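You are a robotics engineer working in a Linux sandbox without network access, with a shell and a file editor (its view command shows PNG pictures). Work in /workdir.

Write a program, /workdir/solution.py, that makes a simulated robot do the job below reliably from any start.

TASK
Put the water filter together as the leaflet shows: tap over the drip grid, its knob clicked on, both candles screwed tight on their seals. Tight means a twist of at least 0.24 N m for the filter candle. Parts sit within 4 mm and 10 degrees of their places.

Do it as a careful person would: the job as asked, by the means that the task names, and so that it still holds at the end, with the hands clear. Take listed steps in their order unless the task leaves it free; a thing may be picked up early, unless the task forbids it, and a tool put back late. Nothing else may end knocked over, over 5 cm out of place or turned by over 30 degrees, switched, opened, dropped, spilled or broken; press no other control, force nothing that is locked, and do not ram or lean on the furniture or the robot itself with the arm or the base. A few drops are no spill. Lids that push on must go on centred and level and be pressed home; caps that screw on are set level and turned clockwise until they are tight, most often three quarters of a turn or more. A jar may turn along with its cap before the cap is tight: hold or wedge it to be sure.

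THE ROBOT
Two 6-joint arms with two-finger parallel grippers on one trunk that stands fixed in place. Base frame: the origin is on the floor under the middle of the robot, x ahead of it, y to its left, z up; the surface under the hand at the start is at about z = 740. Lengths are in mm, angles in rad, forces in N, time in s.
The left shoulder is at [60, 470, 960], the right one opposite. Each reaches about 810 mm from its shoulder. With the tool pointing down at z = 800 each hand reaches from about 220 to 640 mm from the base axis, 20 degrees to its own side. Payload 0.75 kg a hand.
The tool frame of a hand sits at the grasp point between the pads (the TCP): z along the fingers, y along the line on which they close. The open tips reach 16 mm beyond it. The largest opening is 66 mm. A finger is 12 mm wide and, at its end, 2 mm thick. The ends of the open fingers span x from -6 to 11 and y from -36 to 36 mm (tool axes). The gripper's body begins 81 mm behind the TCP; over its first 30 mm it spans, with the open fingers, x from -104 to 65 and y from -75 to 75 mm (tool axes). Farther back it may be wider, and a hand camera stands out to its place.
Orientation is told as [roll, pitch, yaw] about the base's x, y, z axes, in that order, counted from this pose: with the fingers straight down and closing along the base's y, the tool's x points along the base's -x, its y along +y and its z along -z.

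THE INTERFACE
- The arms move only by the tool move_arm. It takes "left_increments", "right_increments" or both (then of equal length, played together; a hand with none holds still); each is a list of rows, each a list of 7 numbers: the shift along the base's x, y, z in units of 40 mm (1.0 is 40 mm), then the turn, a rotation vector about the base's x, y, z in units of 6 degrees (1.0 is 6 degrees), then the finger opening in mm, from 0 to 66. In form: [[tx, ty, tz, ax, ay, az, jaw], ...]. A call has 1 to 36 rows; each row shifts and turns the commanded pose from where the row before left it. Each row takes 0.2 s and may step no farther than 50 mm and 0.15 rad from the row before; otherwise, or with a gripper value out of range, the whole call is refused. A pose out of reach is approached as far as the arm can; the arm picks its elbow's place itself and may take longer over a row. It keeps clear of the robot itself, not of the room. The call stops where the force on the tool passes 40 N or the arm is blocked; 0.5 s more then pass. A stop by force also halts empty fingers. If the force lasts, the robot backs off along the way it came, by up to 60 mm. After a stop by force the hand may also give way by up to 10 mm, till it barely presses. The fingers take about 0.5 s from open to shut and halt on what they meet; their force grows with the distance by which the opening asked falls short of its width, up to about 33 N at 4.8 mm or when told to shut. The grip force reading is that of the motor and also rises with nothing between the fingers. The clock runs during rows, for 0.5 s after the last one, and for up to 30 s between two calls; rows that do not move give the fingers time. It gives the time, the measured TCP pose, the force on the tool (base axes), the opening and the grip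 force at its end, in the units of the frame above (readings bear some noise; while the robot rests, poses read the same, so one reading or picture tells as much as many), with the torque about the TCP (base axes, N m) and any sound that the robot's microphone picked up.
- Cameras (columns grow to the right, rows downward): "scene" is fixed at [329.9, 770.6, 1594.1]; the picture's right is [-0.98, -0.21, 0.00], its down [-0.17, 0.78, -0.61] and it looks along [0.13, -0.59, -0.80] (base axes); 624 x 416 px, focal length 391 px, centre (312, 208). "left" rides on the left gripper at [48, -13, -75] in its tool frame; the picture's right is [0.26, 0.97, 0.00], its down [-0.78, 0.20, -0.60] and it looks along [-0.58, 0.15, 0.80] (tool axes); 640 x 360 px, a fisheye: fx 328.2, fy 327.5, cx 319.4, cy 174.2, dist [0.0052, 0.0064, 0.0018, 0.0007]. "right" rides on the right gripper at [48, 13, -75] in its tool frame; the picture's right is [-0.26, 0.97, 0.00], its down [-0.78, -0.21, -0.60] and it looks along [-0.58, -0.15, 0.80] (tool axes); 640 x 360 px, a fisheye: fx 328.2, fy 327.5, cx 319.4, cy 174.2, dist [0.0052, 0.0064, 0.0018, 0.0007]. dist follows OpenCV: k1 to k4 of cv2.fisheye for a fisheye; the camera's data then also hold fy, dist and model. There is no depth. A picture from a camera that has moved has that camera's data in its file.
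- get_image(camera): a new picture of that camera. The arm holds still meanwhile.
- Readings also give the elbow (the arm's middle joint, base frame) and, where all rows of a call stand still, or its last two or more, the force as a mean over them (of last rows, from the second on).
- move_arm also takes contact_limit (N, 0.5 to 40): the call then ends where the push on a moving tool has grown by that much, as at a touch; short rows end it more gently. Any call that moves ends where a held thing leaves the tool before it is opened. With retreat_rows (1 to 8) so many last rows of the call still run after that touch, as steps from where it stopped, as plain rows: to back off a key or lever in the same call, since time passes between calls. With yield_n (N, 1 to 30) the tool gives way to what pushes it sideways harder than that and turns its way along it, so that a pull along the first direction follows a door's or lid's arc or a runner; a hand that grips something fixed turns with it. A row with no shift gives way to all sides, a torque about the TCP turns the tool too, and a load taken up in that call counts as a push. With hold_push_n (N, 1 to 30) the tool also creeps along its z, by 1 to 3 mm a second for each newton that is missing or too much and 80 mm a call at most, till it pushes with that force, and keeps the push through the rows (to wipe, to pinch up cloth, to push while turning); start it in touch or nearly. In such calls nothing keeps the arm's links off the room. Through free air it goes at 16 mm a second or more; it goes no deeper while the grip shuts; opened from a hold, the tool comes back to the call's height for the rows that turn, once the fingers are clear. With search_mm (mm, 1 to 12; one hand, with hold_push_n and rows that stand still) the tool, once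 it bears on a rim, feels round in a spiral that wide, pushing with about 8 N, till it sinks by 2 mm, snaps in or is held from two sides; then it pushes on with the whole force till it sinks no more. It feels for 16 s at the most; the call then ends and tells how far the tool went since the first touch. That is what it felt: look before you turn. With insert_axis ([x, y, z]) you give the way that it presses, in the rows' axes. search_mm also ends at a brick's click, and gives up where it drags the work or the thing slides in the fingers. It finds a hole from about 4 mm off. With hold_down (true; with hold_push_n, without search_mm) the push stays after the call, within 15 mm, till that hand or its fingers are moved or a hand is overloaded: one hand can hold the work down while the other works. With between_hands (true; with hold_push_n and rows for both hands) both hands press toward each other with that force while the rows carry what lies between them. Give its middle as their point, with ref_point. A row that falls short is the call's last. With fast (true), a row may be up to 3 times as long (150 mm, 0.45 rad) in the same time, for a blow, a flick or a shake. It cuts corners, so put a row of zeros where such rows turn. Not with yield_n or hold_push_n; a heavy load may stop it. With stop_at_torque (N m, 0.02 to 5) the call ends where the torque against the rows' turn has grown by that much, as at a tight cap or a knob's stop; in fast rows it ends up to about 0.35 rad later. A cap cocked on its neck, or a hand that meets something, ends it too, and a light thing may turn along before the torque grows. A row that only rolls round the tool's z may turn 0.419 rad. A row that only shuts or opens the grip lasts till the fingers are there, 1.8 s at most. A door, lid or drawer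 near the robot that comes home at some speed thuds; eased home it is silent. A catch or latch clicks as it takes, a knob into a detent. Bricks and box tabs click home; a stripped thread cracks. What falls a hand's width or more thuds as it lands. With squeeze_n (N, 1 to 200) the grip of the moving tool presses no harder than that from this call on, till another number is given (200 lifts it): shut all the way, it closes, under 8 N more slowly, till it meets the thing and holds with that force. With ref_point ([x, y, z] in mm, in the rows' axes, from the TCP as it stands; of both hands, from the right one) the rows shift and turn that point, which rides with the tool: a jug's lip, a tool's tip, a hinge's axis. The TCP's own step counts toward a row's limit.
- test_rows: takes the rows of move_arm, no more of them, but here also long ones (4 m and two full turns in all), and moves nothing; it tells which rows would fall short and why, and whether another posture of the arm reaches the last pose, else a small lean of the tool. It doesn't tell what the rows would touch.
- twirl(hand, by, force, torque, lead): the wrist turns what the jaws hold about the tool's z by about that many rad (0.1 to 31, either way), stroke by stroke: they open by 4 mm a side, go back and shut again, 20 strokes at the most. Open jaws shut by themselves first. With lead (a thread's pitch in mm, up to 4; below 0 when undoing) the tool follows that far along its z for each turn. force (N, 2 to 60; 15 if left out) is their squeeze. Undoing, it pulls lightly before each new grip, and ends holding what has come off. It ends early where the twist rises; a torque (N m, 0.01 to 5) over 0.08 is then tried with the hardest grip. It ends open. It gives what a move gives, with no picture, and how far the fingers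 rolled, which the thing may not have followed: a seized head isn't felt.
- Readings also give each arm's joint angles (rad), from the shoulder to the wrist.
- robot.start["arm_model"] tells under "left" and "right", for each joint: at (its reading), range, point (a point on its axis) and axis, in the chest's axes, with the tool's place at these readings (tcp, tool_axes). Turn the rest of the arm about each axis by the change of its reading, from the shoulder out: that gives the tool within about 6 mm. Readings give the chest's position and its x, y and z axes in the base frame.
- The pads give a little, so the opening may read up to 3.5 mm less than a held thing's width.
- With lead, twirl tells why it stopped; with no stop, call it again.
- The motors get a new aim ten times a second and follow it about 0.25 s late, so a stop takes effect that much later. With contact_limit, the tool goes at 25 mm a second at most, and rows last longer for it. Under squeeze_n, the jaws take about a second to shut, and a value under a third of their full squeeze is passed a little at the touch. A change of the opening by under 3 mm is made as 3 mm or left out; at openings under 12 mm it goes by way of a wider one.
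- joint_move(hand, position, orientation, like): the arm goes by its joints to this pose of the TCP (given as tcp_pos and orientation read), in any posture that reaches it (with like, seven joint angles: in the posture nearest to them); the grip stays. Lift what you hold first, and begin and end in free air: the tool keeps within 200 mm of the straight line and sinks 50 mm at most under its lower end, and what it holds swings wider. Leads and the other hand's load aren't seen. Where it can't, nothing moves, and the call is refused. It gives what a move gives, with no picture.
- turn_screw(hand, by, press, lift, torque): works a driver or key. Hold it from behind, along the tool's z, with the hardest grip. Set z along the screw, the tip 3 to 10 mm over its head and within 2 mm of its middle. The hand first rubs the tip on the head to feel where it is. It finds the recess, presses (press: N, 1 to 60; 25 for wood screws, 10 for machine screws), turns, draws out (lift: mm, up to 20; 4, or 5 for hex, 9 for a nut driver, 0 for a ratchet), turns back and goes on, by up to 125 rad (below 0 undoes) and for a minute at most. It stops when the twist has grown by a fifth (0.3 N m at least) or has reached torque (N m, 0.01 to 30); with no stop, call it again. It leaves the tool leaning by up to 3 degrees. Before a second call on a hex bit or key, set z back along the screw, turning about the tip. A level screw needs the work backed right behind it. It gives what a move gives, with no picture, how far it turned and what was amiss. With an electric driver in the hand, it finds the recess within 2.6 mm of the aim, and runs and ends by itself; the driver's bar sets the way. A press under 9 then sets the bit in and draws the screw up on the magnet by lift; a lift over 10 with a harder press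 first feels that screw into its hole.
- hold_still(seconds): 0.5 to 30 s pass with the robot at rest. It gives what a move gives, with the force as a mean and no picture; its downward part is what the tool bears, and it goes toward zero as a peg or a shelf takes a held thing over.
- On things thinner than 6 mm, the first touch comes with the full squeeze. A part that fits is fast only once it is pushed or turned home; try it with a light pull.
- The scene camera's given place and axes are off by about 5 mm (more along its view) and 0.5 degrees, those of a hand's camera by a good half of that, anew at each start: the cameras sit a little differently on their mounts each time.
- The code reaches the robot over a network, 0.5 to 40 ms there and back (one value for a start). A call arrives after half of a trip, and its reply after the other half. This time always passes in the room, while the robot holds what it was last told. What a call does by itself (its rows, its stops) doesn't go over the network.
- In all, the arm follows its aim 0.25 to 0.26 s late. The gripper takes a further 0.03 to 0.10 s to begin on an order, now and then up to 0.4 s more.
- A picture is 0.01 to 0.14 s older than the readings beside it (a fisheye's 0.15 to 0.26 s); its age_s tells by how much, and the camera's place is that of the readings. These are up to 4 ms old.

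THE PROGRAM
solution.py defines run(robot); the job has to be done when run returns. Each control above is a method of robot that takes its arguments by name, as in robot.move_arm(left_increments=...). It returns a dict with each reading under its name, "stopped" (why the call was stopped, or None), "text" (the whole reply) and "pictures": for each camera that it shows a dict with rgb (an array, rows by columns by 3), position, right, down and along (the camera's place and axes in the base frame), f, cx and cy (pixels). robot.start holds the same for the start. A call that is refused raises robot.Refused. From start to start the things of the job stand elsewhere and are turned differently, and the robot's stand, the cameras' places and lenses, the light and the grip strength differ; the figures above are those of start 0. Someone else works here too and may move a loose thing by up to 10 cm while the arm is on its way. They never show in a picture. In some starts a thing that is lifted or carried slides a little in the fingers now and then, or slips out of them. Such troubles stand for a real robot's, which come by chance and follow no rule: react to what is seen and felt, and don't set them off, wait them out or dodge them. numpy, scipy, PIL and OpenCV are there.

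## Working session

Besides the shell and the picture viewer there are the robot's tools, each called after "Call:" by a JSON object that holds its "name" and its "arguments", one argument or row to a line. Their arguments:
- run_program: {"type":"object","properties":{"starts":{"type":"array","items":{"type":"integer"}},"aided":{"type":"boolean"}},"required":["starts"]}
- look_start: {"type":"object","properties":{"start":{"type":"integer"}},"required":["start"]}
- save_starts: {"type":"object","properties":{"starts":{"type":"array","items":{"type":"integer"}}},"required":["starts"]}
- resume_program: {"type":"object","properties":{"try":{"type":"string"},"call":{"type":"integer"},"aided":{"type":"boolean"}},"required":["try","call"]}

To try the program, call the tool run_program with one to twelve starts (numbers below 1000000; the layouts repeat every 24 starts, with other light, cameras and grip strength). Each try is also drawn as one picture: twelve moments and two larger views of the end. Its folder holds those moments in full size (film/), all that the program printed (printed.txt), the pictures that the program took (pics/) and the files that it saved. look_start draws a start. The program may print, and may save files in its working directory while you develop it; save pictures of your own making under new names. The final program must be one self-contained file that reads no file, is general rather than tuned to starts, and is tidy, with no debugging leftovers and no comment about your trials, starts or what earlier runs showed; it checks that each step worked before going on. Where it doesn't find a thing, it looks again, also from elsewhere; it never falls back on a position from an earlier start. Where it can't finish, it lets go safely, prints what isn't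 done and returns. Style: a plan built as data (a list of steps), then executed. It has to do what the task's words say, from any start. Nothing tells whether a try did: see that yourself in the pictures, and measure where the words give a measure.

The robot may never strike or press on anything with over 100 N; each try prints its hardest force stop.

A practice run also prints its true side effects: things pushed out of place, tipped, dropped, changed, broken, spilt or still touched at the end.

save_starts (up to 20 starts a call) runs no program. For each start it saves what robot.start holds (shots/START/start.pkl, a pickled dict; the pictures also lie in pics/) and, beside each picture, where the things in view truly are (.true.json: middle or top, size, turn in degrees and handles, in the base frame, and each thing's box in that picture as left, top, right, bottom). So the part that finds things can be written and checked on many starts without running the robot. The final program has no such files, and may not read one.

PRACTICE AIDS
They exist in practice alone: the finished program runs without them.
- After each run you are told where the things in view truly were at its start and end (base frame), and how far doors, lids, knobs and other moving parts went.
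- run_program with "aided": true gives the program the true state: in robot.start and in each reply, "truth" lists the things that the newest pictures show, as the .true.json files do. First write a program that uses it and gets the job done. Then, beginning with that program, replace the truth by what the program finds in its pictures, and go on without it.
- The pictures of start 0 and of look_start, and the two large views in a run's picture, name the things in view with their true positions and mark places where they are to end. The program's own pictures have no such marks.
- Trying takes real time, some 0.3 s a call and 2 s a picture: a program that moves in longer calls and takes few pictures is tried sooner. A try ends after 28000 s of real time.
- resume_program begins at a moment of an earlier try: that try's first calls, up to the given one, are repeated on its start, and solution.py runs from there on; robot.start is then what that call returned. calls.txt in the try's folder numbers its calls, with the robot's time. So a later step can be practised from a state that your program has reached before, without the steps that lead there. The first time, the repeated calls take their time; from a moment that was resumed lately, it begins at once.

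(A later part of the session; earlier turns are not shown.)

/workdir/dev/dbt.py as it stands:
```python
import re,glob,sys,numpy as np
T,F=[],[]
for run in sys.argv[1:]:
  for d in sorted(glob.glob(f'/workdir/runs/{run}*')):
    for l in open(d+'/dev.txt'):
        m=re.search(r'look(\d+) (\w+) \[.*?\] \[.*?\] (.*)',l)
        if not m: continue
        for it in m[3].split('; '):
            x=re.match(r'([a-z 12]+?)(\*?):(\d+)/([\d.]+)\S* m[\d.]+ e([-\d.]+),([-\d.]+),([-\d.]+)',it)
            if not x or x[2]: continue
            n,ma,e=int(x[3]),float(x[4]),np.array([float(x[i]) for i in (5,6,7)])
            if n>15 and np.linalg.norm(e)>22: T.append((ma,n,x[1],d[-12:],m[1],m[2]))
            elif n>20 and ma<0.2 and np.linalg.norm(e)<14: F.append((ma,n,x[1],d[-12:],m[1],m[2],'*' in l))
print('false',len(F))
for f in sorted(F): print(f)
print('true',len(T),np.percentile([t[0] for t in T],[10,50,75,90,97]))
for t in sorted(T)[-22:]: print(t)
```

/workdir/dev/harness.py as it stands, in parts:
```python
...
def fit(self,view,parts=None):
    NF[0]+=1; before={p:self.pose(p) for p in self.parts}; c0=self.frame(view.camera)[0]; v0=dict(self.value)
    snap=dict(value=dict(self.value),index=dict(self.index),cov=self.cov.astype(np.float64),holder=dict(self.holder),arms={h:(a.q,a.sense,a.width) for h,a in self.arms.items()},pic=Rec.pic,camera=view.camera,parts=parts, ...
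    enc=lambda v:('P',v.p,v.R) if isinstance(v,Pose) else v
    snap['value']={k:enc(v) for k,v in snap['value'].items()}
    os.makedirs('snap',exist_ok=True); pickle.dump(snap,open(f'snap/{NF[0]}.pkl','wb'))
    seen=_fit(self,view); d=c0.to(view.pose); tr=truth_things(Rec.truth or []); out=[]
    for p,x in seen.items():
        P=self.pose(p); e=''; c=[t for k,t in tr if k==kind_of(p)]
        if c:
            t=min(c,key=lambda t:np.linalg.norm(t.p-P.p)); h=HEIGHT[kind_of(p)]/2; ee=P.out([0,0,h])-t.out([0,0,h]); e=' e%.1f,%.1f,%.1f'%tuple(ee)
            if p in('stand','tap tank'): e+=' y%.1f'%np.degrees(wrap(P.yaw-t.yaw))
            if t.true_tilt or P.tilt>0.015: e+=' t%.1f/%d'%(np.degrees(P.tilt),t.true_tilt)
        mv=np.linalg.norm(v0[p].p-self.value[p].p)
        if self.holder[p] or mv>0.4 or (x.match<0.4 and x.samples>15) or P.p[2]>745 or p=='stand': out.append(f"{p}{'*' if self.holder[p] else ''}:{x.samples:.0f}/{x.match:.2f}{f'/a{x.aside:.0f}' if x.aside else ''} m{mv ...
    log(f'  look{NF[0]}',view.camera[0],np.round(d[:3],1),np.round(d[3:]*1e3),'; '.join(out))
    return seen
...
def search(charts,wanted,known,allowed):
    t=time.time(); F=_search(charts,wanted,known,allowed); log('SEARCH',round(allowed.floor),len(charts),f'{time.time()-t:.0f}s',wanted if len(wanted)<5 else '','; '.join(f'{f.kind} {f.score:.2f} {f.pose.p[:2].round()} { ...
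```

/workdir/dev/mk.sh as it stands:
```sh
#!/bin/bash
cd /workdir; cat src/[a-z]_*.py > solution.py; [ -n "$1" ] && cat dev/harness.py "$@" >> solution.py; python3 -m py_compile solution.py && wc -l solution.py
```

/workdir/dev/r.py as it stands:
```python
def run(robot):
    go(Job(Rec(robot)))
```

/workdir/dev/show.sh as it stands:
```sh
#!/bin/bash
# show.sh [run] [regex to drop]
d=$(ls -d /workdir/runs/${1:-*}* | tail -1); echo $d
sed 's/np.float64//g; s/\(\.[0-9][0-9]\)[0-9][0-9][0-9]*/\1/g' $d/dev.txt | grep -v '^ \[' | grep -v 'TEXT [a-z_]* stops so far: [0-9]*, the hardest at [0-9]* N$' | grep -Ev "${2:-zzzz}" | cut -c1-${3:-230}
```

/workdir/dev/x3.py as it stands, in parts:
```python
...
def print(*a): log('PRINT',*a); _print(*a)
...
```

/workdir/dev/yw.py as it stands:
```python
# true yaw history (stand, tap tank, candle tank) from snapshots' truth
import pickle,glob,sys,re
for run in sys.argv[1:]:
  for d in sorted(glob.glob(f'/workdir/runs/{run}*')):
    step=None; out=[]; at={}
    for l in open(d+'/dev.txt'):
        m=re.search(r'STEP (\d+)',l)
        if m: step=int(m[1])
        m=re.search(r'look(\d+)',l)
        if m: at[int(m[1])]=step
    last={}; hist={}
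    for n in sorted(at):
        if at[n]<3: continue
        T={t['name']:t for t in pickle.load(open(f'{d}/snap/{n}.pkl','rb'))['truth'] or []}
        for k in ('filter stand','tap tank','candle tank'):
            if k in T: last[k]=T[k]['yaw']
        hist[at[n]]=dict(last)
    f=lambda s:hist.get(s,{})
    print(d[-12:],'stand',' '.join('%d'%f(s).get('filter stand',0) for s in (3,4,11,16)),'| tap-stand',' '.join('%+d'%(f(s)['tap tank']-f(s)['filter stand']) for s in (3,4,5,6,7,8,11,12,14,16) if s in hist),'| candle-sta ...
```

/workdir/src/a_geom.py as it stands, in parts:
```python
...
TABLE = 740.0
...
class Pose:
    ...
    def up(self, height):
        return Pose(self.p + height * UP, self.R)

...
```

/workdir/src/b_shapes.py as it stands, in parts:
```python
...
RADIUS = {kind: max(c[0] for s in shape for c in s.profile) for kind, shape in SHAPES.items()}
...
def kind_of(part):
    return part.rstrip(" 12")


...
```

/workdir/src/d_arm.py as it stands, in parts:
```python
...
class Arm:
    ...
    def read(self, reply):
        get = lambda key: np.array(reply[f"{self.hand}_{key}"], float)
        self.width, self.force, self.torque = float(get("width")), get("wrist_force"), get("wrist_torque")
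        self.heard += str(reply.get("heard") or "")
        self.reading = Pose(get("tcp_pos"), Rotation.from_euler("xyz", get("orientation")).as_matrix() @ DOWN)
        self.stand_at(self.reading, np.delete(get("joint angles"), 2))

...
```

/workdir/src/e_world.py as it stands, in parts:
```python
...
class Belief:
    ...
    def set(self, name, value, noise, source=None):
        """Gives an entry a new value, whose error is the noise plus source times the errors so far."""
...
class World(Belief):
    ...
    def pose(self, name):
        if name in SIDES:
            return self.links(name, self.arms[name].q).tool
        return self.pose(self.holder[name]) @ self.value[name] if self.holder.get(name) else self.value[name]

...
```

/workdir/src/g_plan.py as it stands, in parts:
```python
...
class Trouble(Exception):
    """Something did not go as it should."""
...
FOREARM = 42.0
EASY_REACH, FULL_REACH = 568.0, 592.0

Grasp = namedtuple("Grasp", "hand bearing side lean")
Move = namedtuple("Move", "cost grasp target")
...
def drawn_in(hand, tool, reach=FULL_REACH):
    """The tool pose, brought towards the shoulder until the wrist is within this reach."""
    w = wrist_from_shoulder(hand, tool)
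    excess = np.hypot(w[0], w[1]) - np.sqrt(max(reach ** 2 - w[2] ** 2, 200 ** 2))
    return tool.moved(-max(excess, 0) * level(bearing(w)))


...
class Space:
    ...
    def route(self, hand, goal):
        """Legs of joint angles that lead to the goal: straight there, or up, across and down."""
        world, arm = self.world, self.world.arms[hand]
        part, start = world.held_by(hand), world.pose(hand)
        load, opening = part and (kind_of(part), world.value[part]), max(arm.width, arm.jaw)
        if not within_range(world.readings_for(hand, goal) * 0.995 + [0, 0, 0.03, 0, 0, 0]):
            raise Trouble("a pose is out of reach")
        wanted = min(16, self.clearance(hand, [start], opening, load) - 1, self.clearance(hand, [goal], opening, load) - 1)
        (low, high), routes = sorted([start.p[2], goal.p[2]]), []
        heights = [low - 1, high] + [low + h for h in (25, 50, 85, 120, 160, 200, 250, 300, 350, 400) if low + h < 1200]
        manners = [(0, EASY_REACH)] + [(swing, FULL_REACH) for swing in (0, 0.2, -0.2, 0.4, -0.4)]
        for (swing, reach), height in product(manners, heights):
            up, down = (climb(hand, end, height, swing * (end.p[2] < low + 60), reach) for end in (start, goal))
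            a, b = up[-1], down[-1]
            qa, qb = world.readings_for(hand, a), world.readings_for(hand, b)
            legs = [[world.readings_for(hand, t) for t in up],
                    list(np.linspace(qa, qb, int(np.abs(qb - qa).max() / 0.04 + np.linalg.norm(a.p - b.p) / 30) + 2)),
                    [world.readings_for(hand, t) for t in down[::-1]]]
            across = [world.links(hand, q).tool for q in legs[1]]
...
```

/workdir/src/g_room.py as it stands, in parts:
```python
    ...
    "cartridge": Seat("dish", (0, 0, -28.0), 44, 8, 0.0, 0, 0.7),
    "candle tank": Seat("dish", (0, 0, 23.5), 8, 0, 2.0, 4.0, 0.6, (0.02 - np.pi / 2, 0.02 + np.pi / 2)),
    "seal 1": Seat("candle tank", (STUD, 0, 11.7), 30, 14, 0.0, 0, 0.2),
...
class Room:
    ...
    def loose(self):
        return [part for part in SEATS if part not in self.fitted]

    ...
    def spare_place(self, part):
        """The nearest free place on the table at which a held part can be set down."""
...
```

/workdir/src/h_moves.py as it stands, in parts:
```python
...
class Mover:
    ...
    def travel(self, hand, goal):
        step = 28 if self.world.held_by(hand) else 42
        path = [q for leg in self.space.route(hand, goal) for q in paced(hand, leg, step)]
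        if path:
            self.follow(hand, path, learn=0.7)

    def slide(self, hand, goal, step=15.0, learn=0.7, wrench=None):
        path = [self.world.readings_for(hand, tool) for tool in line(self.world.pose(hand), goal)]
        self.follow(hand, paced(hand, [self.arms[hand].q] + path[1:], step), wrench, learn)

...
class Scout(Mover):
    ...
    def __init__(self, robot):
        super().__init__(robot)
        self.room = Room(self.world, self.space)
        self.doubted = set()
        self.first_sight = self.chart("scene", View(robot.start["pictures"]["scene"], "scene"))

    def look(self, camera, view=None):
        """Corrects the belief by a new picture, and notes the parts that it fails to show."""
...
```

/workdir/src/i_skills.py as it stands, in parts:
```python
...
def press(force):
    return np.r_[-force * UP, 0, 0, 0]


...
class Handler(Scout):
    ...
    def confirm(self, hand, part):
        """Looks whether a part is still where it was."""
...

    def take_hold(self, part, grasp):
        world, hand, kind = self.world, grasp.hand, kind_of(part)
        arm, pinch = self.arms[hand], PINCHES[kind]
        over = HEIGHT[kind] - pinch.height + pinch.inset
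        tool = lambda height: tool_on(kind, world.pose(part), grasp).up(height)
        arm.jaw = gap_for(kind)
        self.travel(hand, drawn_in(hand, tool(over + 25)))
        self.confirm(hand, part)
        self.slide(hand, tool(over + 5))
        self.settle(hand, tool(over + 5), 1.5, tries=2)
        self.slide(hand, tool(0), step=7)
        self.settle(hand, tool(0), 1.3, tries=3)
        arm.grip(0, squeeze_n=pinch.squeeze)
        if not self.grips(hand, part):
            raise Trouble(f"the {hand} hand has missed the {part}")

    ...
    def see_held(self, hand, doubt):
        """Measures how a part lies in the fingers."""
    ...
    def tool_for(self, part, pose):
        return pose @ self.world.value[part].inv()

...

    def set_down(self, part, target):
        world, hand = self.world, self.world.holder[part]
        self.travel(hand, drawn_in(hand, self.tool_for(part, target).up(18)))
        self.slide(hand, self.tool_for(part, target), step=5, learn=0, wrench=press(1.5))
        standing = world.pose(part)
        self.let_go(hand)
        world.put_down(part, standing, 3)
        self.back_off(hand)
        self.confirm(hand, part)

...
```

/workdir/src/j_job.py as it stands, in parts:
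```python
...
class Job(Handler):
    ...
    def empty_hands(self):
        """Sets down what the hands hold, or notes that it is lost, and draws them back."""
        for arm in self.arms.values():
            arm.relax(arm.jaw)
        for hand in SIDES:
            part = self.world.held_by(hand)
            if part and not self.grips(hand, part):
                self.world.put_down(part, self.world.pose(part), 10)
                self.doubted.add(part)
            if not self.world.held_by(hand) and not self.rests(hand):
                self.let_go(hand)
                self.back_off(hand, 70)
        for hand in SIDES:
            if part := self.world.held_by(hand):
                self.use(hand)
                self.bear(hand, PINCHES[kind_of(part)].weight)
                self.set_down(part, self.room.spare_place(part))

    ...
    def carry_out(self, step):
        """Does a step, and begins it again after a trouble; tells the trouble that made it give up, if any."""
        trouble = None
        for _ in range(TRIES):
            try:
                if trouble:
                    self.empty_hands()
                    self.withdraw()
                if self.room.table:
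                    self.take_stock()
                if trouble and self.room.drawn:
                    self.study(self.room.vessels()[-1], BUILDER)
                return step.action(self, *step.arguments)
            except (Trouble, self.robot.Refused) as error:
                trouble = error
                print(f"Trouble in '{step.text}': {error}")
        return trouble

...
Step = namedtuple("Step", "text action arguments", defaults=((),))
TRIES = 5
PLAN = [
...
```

```bash
cd /workdir && grep -h -B3 "PRINT Trouble" runs/02[45]*/dev.txt runs/030*/dev.txt | grep -v "look\|^--" | sed 's/np.float64//g' | cut -c1-260 | head -90; python3 dev/dbt.py 030 | tail -50
```

```text
1185 #374   mv r 5 [ 603 -310  807] err [-0.7  0.6 -0.3] [ 0  0  2  5  0 -1] F [-4 -1 -1] w 66.0  
1188 #376    TEXT move_arm stopped in row 7 (right hand): the held thing left the tool; the commanded pose is now the measured one
1188 #376   mv r 4 [ 603 -310  829] err [2.2 0.1 2.1] [ 0 -2 -4 -2 -4 -1] F [-10  -1  -1] w 0.0  stopped in row 7 (right hand): the held thing left the tool; the comma
1188 #376 PRINT Trouble in 'set a candle on the first stud': the right hand was stopped in row 7 (right hand): the held thing left the tool; the commanded pose is now the measured one
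 507 #134   mv l 18 [603 308 889] err [-1.8  1.  -2.9] [-1  3  4 -3  4  0] F [-15   1  -4] w 21.5  
 510 #135 PRINT Trouble in 'set the tap tank on the stand, its tap over the grid': the tap tank is not where it was
 318 #60   mv r 1 [472 -85 806] err [0.2 0.4 0.6] [ 1 -1  1 -1 -2  4] F [-4 -4 -1] w 65.6  
 322 #62    TEXT move_arm stopped in row 7 (right hand): the held thing left the tool; the commanded pose is now the measured one
 322 #62   mv r 4 [473 -84 830] err [1.3 0.8 2.3] [ 0 -1 -6 -1  1 -2] F [2 3 0] w 0.0  stopped in row 7 (right hand): the held thing left the tool; the comma
 322 #62 PRINT Trouble in 'draw the stand within reach of both hands': the right hand was stopped in row 7 (right hand): the held thing left the tool; the commanded pose is now the measured one
 421 #88   mv r 19 [285   0 847] err [-0.4  1.8  1.9] [ 1  1 -8  3  5 -2] F [1 5 0] w 31.6  
 425 #89 PRINT Trouble in 'draw the stand within reach of both hands': the cage is not where it was
 424 #100   mv r 18 [392 -41 853] err [ 0.7 -1.4  3.4] [-2 -9  6 -2  0  1] F [-10 -12  -3] w 66.0  
 427 #101 PRINT Trouble in 'draw the stand within reach of both hands': the candle 1 is not where it was
 542 #97   mv r 14 [337   0 789] err [-0.2 -0.5  0.1] [ 0 -3  6  0 -3  2] F [ -8 -12  -3] w 52.2  
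 545 #98 PRINT Trouble in 'draw the stand within reach of both hands': the seal 2 is not where it was
1073 #259    TEXT move_arm heard: thud | stopped in row 10 (left hand): the held thing left the tool; the commanded pose is now the measured one
1073 #259   mv l 50 [ 374 -119 1003] err [316.2 584.7   2.7] [-1195  -116   212   441    32  -782] F [-3 -3 -2] w 0.0  stopped in row 10 (left hand): the held thing left the tool; the comma
1073 #259 PRINT Trouble in 'hang the cartridge in the dish': the left hand was stopped in row 10 (left hand): the held thing left the tool; the commanded pose is now the measured one
1119 #282    TEXT move_arm stopped in row 8 (left hand): the held thing left the tool; the commanded pose is now the measured one
1119 #282   mv l 49 [ 374 -120 1002] err [314.4 569.2 -47.1] [-1208   -22   214   584    75 -1103] F [0 0 0] w 0.0  stopped in row 8 (left hand): the held thing left the tool; the comman
1119 #282 PRINT Trouble in 'hang the cartridge in the dish': the left hand was stopped in row 8 (left hand): the held thing left the tool; the commanded pose is now the measured one
 712 #140   mv l 5 [594 334 847] err [-0.6  0.4 -0.2] [-1 -3  7  2 -4 -1] F [-5  1 -2] w 20.7  
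 718 #142    TEXT move_arm stopped in row 7 (left hand): the held thing left the tool; the commanded pose is now the measured one
 718 #142   mv l 4 [594 335 870] err [ 2.9 -0.9  5.4] [  1  -8  -2   3  -8 -12] F [ 9 -1  2] w 0.0  stopped in row 7 (left hand): the held thing left the tool; the comman
 718 #142 PRINT Trouble in 'set the tap tank on the stand, its tap over the grid': the left hand was stopped in row 7 (left hand): the held thing left the tool; the commanded pose is now the measured one
1037 #249    TEXT move_arm stopped in row 7 (left hand): the held thing left the tool; the commanded pose is now the measured one
1037 #249   mv l 46 [ 296 -107  972] err [205.9 519.9 -74.7] [-731 -374  898 -974 -145 2551] F [2 0 1] w 0.0  stopped in row 7 (left hand): the held thing left the tool; the comman
1037 #249 PRINT Trouble in 'set the middle dish on the tap tank': the left hand was stopped in row 7 (left hand): the held thing left the tool; the commanded pose is now the measured one
1723 #462   mv r 25 [ 599 -325  852] err [-1.  -0.7  3. ] [  0 -10   9  -3  -1   2] F [6 1 0] w 65.7  
1725 #463 PRINT Trouble in 'set a candle on the second stud': the candle 2 is not where it was
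 463 #73   mv r 17 [448 -95 851] err [0.2 0.4 1.1] [ 0 -3  2  2 -4  0] F [-2 -2 -2] w 66.0  
 468 #74 PRINT Trouble in 'draw the stand within reach of both hands': the candle 2 is not where it was
 259 #22   mv l 21 [376 210 798] err [ 0.1 -0.8 -1.4] [ 1  6 -5  2  3  3] F [ 3 -4 -2] w 66.0  
 264 #23 PRINT Trouble in 'lay the drip grid in the tray': the grid is not where it was
 445 #102   mv r 27 [347  27 790] err [-0.5  0.6  0.3] [ 1  1 -4  1  3  0] F [ 5 10 -1] w 52.0  
 449 #103 PRINT Trouble in 'draw the stand within reach of both hands': the seal 2 is not where it was
 369 #74   mv r 17 [ 453 -106  850] err [1.6 2.1 1.6] [  1   2 -10   0   0   3] F [5 4 0] w 65.8  
 374 #75 PRINT Trouble in 'draw the stand within reach of both hands': the candle 2 is not where it was
 741 #191   mv l 34 [ 362 -151  828] err [ 0.7 -0.2  2.8] [-1 -2 -5  3  5 -3] F [-5 11 -2] w 46.1  
 745 #192 PRINT Trouble in 'draw the stand within reach of both hands': the lid is not where it was
1525 #434 FOUND_IN_SEAT candle 2 right <<run_path>.View object at 0x7f58822205d0>
1526 #434 SEARCH 66 3 1s ['candle'] 
1527 #434 SEARCH 23 3 0s ['candle'] 
1527 #434 PRINT Trouble in 'turn the tap true over the grid': the candle 2 cannot be found
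1796 #515 FOUND_IN_SEAT candle 2 right <<run_path>.View object at 0x7f5882084850>
1797 #515 SEARCH 66 3 1s ['candle'] 
1797 #515 SEARCH 23 3 0s ['candle'] 
1797 #515 PRINT Trouble in 'turn the tap true over the grid': the candle 2 cannot be found
2063 #596 FOUND_IN_SEAT candle 2 right <<run_path>.View object at 0x7f58820fc250>
2065 #596 SEARCH 66 3 2s ['candle'] 
2065 #596 SEARCH 24 3 0s ['candle'] 
2065 #596 PRINT Trouble in 'turn the tap true over the grid': the candle 2 cannot be found
2325 #677 FOUND_IN_SEAT candle 2 right <<run_path>.View object at 0x7f5881f78150>
2327 #677 SEARCH 66 3 2s ['candle'] 
2327 #677 SEARCH 24 3 0s ['candle'] 
2327 #677 PRINT Trouble in 'turn the tap true over the grid': the candle 2 cannot be found
2603 #758 FOUND_IN_SEAT candle 2 right <<run_path>.View object at 0x7f5881fe4050>
2605 #758 SEARCH 66 3 2s ['candle'] 
2606 #758 SEARCH 24 3 0s ['candle'] 
2606 #758 PRINT Trouble in 'turn the tap true over the grid': the candle 2 cannot be found
 554 #148   mv l 1 [594 320 850] err [-0.2  0.3  0.4] [-1 -1  1  1  2  0] F [-5  0 -1] w 21.1  
 557 #150    TEXT move_arm stopped in row 7 (left hand): the held thing left the tool; the commanded pose is now the measured one
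 557 #150   mv l 4 [594 321 873] err [ 3.  -1.1 10.4] [  2 -17  -2   0  -6  -2] F [1 0 0] w 0.0  stopped in row 7 (left hand): the held thing left the tool; the comman
 557 #150 PRINT Trouble in 'set the tap tank on the stand, its tap over the grid': the left hand was stopped in row 7 (left hand): the held thing left the tool; the commanded pose is now the measured one
1042 #347   mv r 29 [ 605 -312  850] err [ 0.6 -1.   0.8] [-1 -1  0 -4 -1  2] F [4 1 0] w 65.6  
1044 #348 PRINT Trouble in 'set a candle on the first stud': the candle 1 is not where it was
false 14
(0.06, 94, 'candle 2', '030_start206', '49', 'left', False)
(0.07, 94, 'candle 2', '030_start206', '50', 'left', False)
(0.1, 24, 'candle tank', '030_start209', '50', 'left', True)
(0.11, 21, 'tap tank', '030_start206', '22', 'right', True)
(0.13, 21, 'tap tank', '030_start204', '47', 'left', False)
(0.13, 23, 'tap tank', '030_start204', '65', 'left', False)
(0.14, 34, 'tap tank', '030_start204', '64', 'left', True)
(0.15, 85, 'candle 1', '030_start206', '48', 'right', False)
(0.16, 28, 'tap tank', '030_start204', '21', 'left', False)
(0.16, 54, 'candle tank', '030_start202', '50', 'left', True)
(0.17, 22, 'tap tank', '030_start208', '44', 'left', False)
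(0.18, 90, 'lid', '030_start202', '7', 'right', False)
(0.19, 23, 'tap tank', '030_start200', '49', 'left', False)
(0.19, 28, 'tap tank', '030_start203', '49', 'left', False)
true 47 [0.01   0.06   0.125  0.188  0.4594]
(0.07, 61, 'candle 2', '030_start206', '90', 'left')
(0.07, 103, 'lid', '030_start206', '34', 'right')
(0.07, 126, 'lid', '030_start206', '20', 'left')
(0.07, 134, 'lid', '030_start206', '49', 'left')
(0.07, 134, 'lid', '030_start206', '50', 'left')
(0.07, 149, 'lid', '030_start206', '45', 'left')
(0.07, 185, 'lid', '030_start206', '38', 'right')
(0.08, 22, 'lid', '030_start206', '31', 'left')
(0.09, 41, 'lid', '030_start206', '35', 'right')
(0.11, 30, 'cage', '030_start207', '15', 'left')
(0.14, 29, 'cage', '030_start207', '17', 's')
(0.15, 19, 'seal 2', '030_start200', '32', 's')
(0.15, 64, 'cage', '030_start207', '16', 'left')
(0.15, 145, 'tap tank', '030_start205', '39', 's')
(0.18, 32, 'cage', '030_start207', '13', 'left')
(0.18, 38, 'cage', '030_start207', '12', 'left')
(0.18, 44, 'candle 2', '030_start206', '107', 'left')
(0.2, 54, 'candle 2', '030_start206', '106', 'left')
(0.21, 21, 'candle 1', '030_start209', '93', 's')
(0.23, 32, 'candle 2', '030_start206', '108', 'left')
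(0.6, 39, 'lid', '030_start203', '3', 's')
(0.65, 92, 'stand', '030_start203', '3', 's')
```

```bash
cd /workdir && rm -rf /tmp/src_bak6 && cp -r src /tmp/src_bak6 && python3 - <<'EOF'
import re
def sub(f,a,b):
    s=open(f).read(); assert s.count(a)==1,(f,a,s.count(a)); open(f,'w').write(s.replace(a,b))
sub('src/h_moves.py','''        self.doubted = set()
''','''        self.doubted, self.missed = set(), set()
''')
sub('src/i_skills.py','''    def take_hold(self, part, grasp):
''','''    def miss_nothing(self):
        """Makes sure that the loose parts stand where they did, before a hand works low among them."""
        self.look("scene")
        for part in self.room.loose():
            if part in self.doubted - self.missed and not self.world.holder[part]:
                self.missed.add(part)
                raise Trouble(f"the {part} is not where it was")

    def take_hold(self, part, grasp):
''')
sub('src/i_skills.py','''        self.confirm(hand, part)
        self.slide(hand, tool(over + 5))
''','''        self.confirm(hand, part)
        if part not in self.room.fitted:
            self.miss_nothing()
        self.slide(hand, tool(over + 5))
''')
sub('src/i_skills.py','''    def set_down(self, part, target):
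        world, hand = self.world, self.world.holder[part]
        self.travel(hand, drawn_in(hand, self.tool_for(part, target).up(18)))
        self.slide(hand, self.tool_for(part, target), step=5, learn=0, wrench=press(1.5))
        standing = world.pose(part)
''','''    def set_down(self, part, target, wary=True):
        """Stands a held part on the table; if wary, only where nothing is seen or felt to be amiss."""
        world, hand = self.world, self.world.holder[part]
        self.travel(hand, drawn_in(hand, self.tool_for(part, target).up(18)))
        if wary:
            self.see_held(hand, 1.0)
            self.miss_nothing()
        self.slide(hand, self.tool_for(part, target), step=5, learn=0, wrench=press(1.5))
        standing = world.pose(part)
        if wary and standing.p[2] > TABLE + 5 + RADIUS[kind_of(part)] / 25:
            raise Trouble(f"something is in the way of the {part}")
''')
sub('src/j_job.py','''self.set_down(part, self.room.spare_place(part))''','''self.set_down(part, self.room.spare_place(part), wary=False)''')
sub('src/j_job.py','''        trouble = None
        for _ in range(TRIES):''','''        trouble, self.missed = None, set()
        for _ in range(TRIES):''')
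sub('src/j_job.py','TRIES = 5','TRIES = 6')
sub('src/g_plan.py','''        manners = [(0, EASY_REACH)]''','''        if not part and np.linalg.norm(start.p[:2] - goal.p[:2]) > 60:
            heights.sort(key=lambda h: max(h, low) < ABOVE_LOOSE_PARTS)
        manners = [(0, EASY_REACH)]''')
sub('src/g_plan.py','''EASY_REACH, FULL_REACH = 568.0, 592.0
''','''EASY_REACH, FULL_REACH = 568.0, 592.0
ABOVE_LOOSE_PARTS = TABLE + 140
''')
sub('src/g_plan.py','''        """Legs of joint angles that lead to the goal: straight there, or up, across and down."""''','''        """Legs of joint angles that lead to the goal: straight there, or up, across and down.

        A load is kept low; an empty hand passes above all loose parts where it can.
        """''')
EOF
python3 - <<'EOF'
# heights at which set-downs ended so far
import glob,re,numpy as np,collections
D=collections.defaultdict(list)
for d in sorted(glob.glob('/workdir/runs/02[45]*')+glob.glob('/workdir/runs/030*')):
    cur=None
    for l in open(d+'/dev.txt'):
        m=re.search(r'SET_DOWN ([a-z ]+)',l)
        if m: cur=m[1].strip()
        if cur and ' push' in l:
            e=re.search(r'err \[(.*?)\]',l)[1].split(); D[cur].append(float(e[2])); cur=None
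for k,v in D.items(): print(k,len(v),np.round(np.percentile(v,[0,10,50,90]),1),np.sort(v)[-4:])
EOF
cat dev/t4.py
```

```text
lid 34 [-0.7  0.2  1.   1.6] [1.6 1.6 2.8 3.2]
cage 52 [-1.9 -1.1  0.2  2.1] [ 2.4  2.5  2.8 11.2]
candle 36 [0.2 0.7 2.6 4.2] [ 4.5  5.1  6.6 10.2]
seal 65 [-2.3 -1.8 -0.2  0.6] [0.9 1.  1.9 1.9]
candle tank 9 [-0.2  0.8  1.6  2.9] [1.6 2.4 2.5 4.6]
exec(open('/workdir/dev/fake.py').read())
_route=Space.route
def route(self,hand,goal):
    legs=_route(self,hand,goal); W=self.world; p=W.held_by(hand); A=W.arms[hand]
    qs=sum(legs,[])
    if qs:
        c=self.clearance(hand,[W.links(hand,q).tool for q in qs],max(A.width,A.jaw),p and (kind_of(p),W.value[p]))
        e=min(self.clearance(hand,[t],max(A.width,A.jaw),p and (kind_of(p),W.value[p])) for t in (W.pose(hand),goal))
        if c<min(e-2,10): print('  tight',hand,p,W.pose(hand).p.round(),goal.p.round(),round(c),round(e))
    return legs
Space.route=route
for shot in map(int,sys.argv[1:]):
    r=Fake(shot); s=Job(r); r.job=s; W=s.world; seed(W,shot); s.room.table=TABLES.get(shot%24,Table(285,-548,750)); t=time.time()
    for h in ('right','left'): s.arms[h].reset(joints_for(h,RESTS[h]))
    out=[]
    for st in PLAN[1:]:
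        e=s.carry_out(st); out.append(f'{r.n}'+(f'/{r.short}' if r.short else ''))
        if e: print('GIVE UP',st.text); break
    print('==',shot,' '.join(out),round(time.time()-t),flush=True)
```

```bash
cd /workdir && dev/mk.sh && (OMP_NUM_THREADS=1 timeout 550 python3 dev/t4.py 0 14 > /tmp/a.txt 2>&1 & OMP_NUM_THREADS=1 timeout 550 python3 dev/t4.py 18 5 > /tmp/b.txt 2>&1; wait); cat /tmp/a.txt /tmp/b.txt; python3 dev/yw.py 030 2>&1 | tail -30
```

```text
2224 solution.py
== 0 14 89 102 102 121 135 150 163 177 192 208 220 269 281 330 330 342 344 36
== 14 13 149 162 162 182 196 211 224 238 253 268 280 329 341 390 390 418 420 61
== 18 13 96 109 109 129 144 159 172 186 201 217 229 278 289 338 338 350 352 39
== 5 14 81 94 94 114 128 143 156 170 185 201 213 262 274 323 323 335 337 30
Traceback (most recent call last):
  File "/workdir/dev/yw.py", line 13, in <module>
    if at[n]<3: continue
       ^^^^^^^
TypeError: '<' not supported between instances of 'NoneType' and 'int'
```

```bash
cd /workdir && cat dev/yw.py; for s in 211 201; do dev/show.sh 030_start$s '  mv ' 200 | grep -E "STEP|TWIST|FAULT (tap|candle t)|TRUE (filter stand|lower|upper|.*tank)|PRINT" ; done
```

```text
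# true yaw history (stand, tap tank, candle tank) from snapshots' truth
import pickle,glob,sys,re
for run in sys.argv[1:]:
  for d in sorted(glob.glob(f'/workdir/runs/{run}*')):
    step=None; out=[]; at={}
    for l in open(d+'/dev.txt'):
        m=re.search(r'STEP (\d+)',l)
        if m: step=int(m[1])
        m=re.search(r'look(\d+)',l)
        if m: at[int(m[1])]=step
    last={}; hist={}
    for n in sorted(at):
        if at[n]<3: continue
        T={t['name']:t for t in pickle.load(open(f'{d}/snap/{n}.pkl','rb'))['truth'] or []}
        for k in ('filter stand','tap tank','candle tank'):
            if k in T: last[k]=T[k]['yaw']
        hist[at[n]]=dict(last)
    f=lambda s:hist.get(s,{})
    print(d[-12:],'stand',' '.join('%d'%f(s).get('filter stand',0) for s in (3,4,11,16)),'| tap-stand',' '.join('%+d'%(f(s)['tap tank']-f(s)['filter stand']) for s in (3,4,5,6,7,8,11,12,14,16) if s in hist),'| candle-stand',' '.join('%+d'%(f(s)['candle tank']-f(s)['filter stand']) for s in (8,9,10,11,12,13,14,15,16) if s in hist))
   0 #0 STEP 0 find the parts clock 
 165 #18 STEP 1 lay the drip grid in the tray clock 
 238 #40    TRUE filter stand [577.0, 70.0, 776.0] -88.0 0 [740.0, 812.0]
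 238 #40 STEP 2 draw the stand within reach of both hands clock 
 461 #125 STEP 3 set the tap tank on the stand, its tap over the grid clock 
 521 #144 FAULT tap tank 0.23 [ 1.  -0.7] tilt 0.003 yaw 0.2
 521 #144    TRUE filter stand [350.0, -126.0, 776.0] -87.0 0 [740.0, 812.0]
 521 #144    TRUE tap tank [359.0, -125.0, 861.0] -87.0 0 [802.0, 920.0]
 521 #144 STEP 4 turn the tap true over the grid clock 
 527 #145 STEP 5 click the knob on the tap clock 
 617 #177 STEP 6 set the stone cage in the tap tank clock 
 671 #199    TRUE tap tank [358.0, -128.0, 861.0] -86.0 0 [802.0, 920.0]
 671 #199 STEP 7 set the middle dish on the tap tank clock 
 731 #220    TRUE tap tank [358.0, -129.0, 861.0] -83.0 0 [802.0, 920.0]
 731 #220 STEP 8 hang the cartridge in the dish clock 
 771 #238 STEP 9 set the candle tank on the dish clock 
 835 #262 FAULT candle tank 0.20 [ 0.9 -0.3] tilt 0.001 yaw -88.6
 835 #262    TRUE candle tank [381.0, -127.0, 983.0] -85.0 0 [935.0, 1031.0]
 835 #262 STEP 10 put a seal on the first stud clock 
 902 #286    TRUE candle tank [381.0, -127.0, 983.0] -85.0 0 [935.0, 1031.0]
 902 #286 STEP 11 put a seal on the second stud clock 
 972 #310    TRUE candle tank [381.0, -127.0, 983.0] -85.0 0 [935.0, 1031.0]
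 972 #310 STEP 12 set a candle on the first stud clock 
1018 #328    TRUE candle tank [381.0, -126.0, 983.0] -86.0 0 [935.0, 1031.0]
1018 #328 STEP 13 screw the first candle tight clock 
1188 #385 STEP 14 set a candle on the second stud clock 
1235 #406    TRUE candle tank [381.0, -128.0, 983.0] -85.0 0 [935.0, 1031.0]
1235 #406 STEP 15 screw the second candle tight clock 
1399 #458 STEP 16 turn the candle tank true clock 
1402 #459 STEP 17 put the lid on clock 
1458 #479    TRUE candle tank [381.0, -128.0, 983.0] -86.0 0 [935.0, 1031.0]
1458 #479 STEP 18 take the hands away clock 
1465 #483    TRUE filter stand [350.0, -127.0, 776.0] -87.0 0 [740.0, 812.0]
1465 #483    TRUE tap tank [357.0, -129.0, 861.0] -82.0 0 [802.0, 920.0]
1465 #483    TRUE candle tank [381.0, -128.0, 983.0] -86.0 0 [935.0, 1031.0]
   0 #0 STEP 0 find the parts clock 
 224 #18 STEP 1 lay the drip grid in the tray clock 
 290 #43    TRUE filter stand [591.0, 91.0, 776.0] -79.0 0 [740.0, 812.0]
 290 #43 STEP 2 draw the stand within reach of both hands clock 
 605 #149 STEP 3 set the tap tank on the stand, its tap over the grid clock 
 664 #171 FAULT tap tank 0.28 [1.3 0.2] tilt 0.003 yaw -1.5
 664 #171    TRUE filter stand [339.0, -139.0, 776.0] -77.0 0 [740.0, 812.0]
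 664 #171    TRUE tap tank [346.0, -136.0, 861.0] -79.0 0 [802.0, 920.0]
 664 #171 STEP 4 turn the tap true over the grid clock 
 668 #172 STEP 5 click the knob on the tap clock 
 757 #206 STEP 6 set the stone cage in the tap tank clock 
 815 #229    TRUE tap tank [346.0, -134.0, 861.0] -80.0 0 [802.0, 920.0]
 815 #229 STEP 7 set the middle dish on the tap tank clock 
 883 #252    TRUE tap tank [346.0, -134.0, 861.0] -80.0 0 [802.0, 920.0]
 883 #252 STEP 8 hang the cartridge in the dish clock 
 939 #273 STEP 9 set the candle tank on the dish clock 
 999 #294 FAULT candle tank 0.17 [ 0.8 -0.4] tilt 0.001 yaw -89.9
 999 #294    TRUE candle tank [369.0, -132.0, 983.0] -77.0 0 [935.0, 1031.0]
 999 #294 STEP 10 put a seal on the first stud clock 
1086 #321    TRUE candle tank [369.0, -132.0, 983.0] -77.0 0 [935.0, 1031.0]
1087 #321 STEP 11 put a seal on the second stud clock 
1164 #345    TRUE candle tank [369.0, -132.0, 983.0] -77.0 0 [935.0, 1031.0]
1164 #345 STEP 12 set a candle on the first stud clock 
1215 #363    TRUE candle tank [369.0, -131.0, 983.0] -77.0 0 [935.0, 1031.0]
1215 #363 STEP 13 screw the first candle tight clock 
1366 #419 STEP 14 set a candle on the second stud clock 
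1416 #437    TRUE candle tank [370.0, -133.0, 983.0] -78.0 0 [935.0, 1031.0]
1416 #437 STEP 15 screw the second candle tight clock 
1579 #491 STEP 16 turn the candle tank true clock 
1624 #504 TWIST candle tank right 0.09
1683 #523 STEP 17 put the lid on clock 
1746 #547    TRUE candle tank [371.0, -135.0, 983.0] -75.0 0 [935.0, 1031.0]
1746 #547 STEP 18 take the hands away clock 
1755 #551    TRUE filter stand [339.0, -139.0, 776.0] -77.0 0 [740.0, 812.0]
1755 #551    TRUE tap tank [346.0, -137.0, 861.0] -81.0 0 [802.0, 920.0]
1755 #551    TRUE candle tank [371.0, -135.0, 983.0] -75.0 0 [935.0, 1031.0]
```

```bash
cd /workdir && sed -i 's/if at\[n\]<3: continue/if (at[n] or 0)<3: continue/; s/for s in (3,4,11,16))/for s in (3,5,12,17))/; s/for s in (3,4,5,6,7,8,11,12,14,16)/for s in (3,4,5,6,7,8,9,12,13,15,16,18)/; s/for s in (8,9,10,11,12,13,14,15,16)/for s in (9,10,11,12,13,14,15,16,17,18)/' dev/yw.py && python3 dev/yw.py 030
```

```text
030_start200 stand -78 -78 -78 -78 | tap-stand -1 -1 -1 -1 +0 +0 +0 +0 +0 -1 -1 -1 | candle-stand +3 +4 +4 +3 +3 +3 +0 +0 +1 +1
030_start201 stand -77 -77 -77 -77 | tap-stand -2 -2 -3 -3 -3 -3 -3 -3 -3 -5 -4 -4 | candle-stand +0 +0 +0 +0 -1 -1 -5 +0 +2 +2
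030_start202 stand -95 -95 -95 -95 | tap-stand -2 -2 -2 -2 -1 -1 -1 -1 -1 -2 -2 -1 | candle-stand +2 +2 +2 +2 +1 +1 +1 +1 +1 +1
030_start203 stand -89 -89 -89 -89 | tap-stand +0 +0 +0 +0 +2 +2 +2 +2 +2 +2 +2 +2 | candle-stand +4 +4 +4 +4 +4 +4 +4 +4 +4 +4
030_start204 stand -78 -78 -78 -79 | tap-stand -1 -1 -2 -2 -1 -1 -1 -1 -1 +0 +0 +0 | candle-stand +0 +1 +1 +1 -2 -2 -3 -3 -2 -2
030_start205 stand -94 -94 -94 -94 | tap-stand -7 +3 +3 +3 +4 +4 +4 +4 +4 +3 +3 +3 | candle-stand +1 +2 +2 +2 +2 +2 +0 +0 +0 +0
030_start206 stand -87 0 0 0 | tap-stand +0 +0 | candle-stand 
030_start207 stand -103 -103 -103 -103 | tap-stand -1 -1 -1 -1 -1 -1 -1 -1 -1 -2 -2 -2 | candle-stand +2 +4 +4 +4 +5 +5 +4 +4 +5 +5
030_start208 stand -85 -85 -85 -85 | tap-stand -2 -2 +0 +0 +1 +1 +1 +1 +1 +1 +1 +1 | candle-stand +3 +5 +5 +5 +4 +4 +3 +3 +4 +4
030_start209 stand -95 -95 -95 -95 | tap-stand -2 -2 -2 -2 -1 -1 -1 -1 -1 -1 -1 -1 | candle-stand +3 +4 +4 +5 +4 +4 +3 +3 +4 +4
030_start210 stand -101 -101 -101 -101 | tap-stand +0 +0 +0 +0 +0 +0 +0 +0 +1 +0 +0 +0 | candle-stand +1 +2 +1 +1 +0 +0 -1 -1 -1 -1
030_start211 stand -87 -87 -87 -87 | tap-stand +0 +0 +1 +1 +4 +4 +4 +4 +5 +5 +5 +5 | candle-stand +2 +2 +2 +1 +2 +2 +1 +1 +1 +1
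```

```bash
cd /workdir && sed -i 's/(0.02 - np.pi \/ 2, 0.02 + np.pi \/ 2)/(-np.pi \/ 2, np.pi \/ 2)/' src/g_room.py && grep -n '"candle tank": Seat' src/g_room.py && dev/mk.sh dev/x3.py dev/r.py
```

```text
17:    "candle tank": Seat("dish", (0, 0, 23.5), 8, 0, 2.0, 4.0, 0.6, (-np.pi / 2, np.pi / 2)),
2340 solution.py
```

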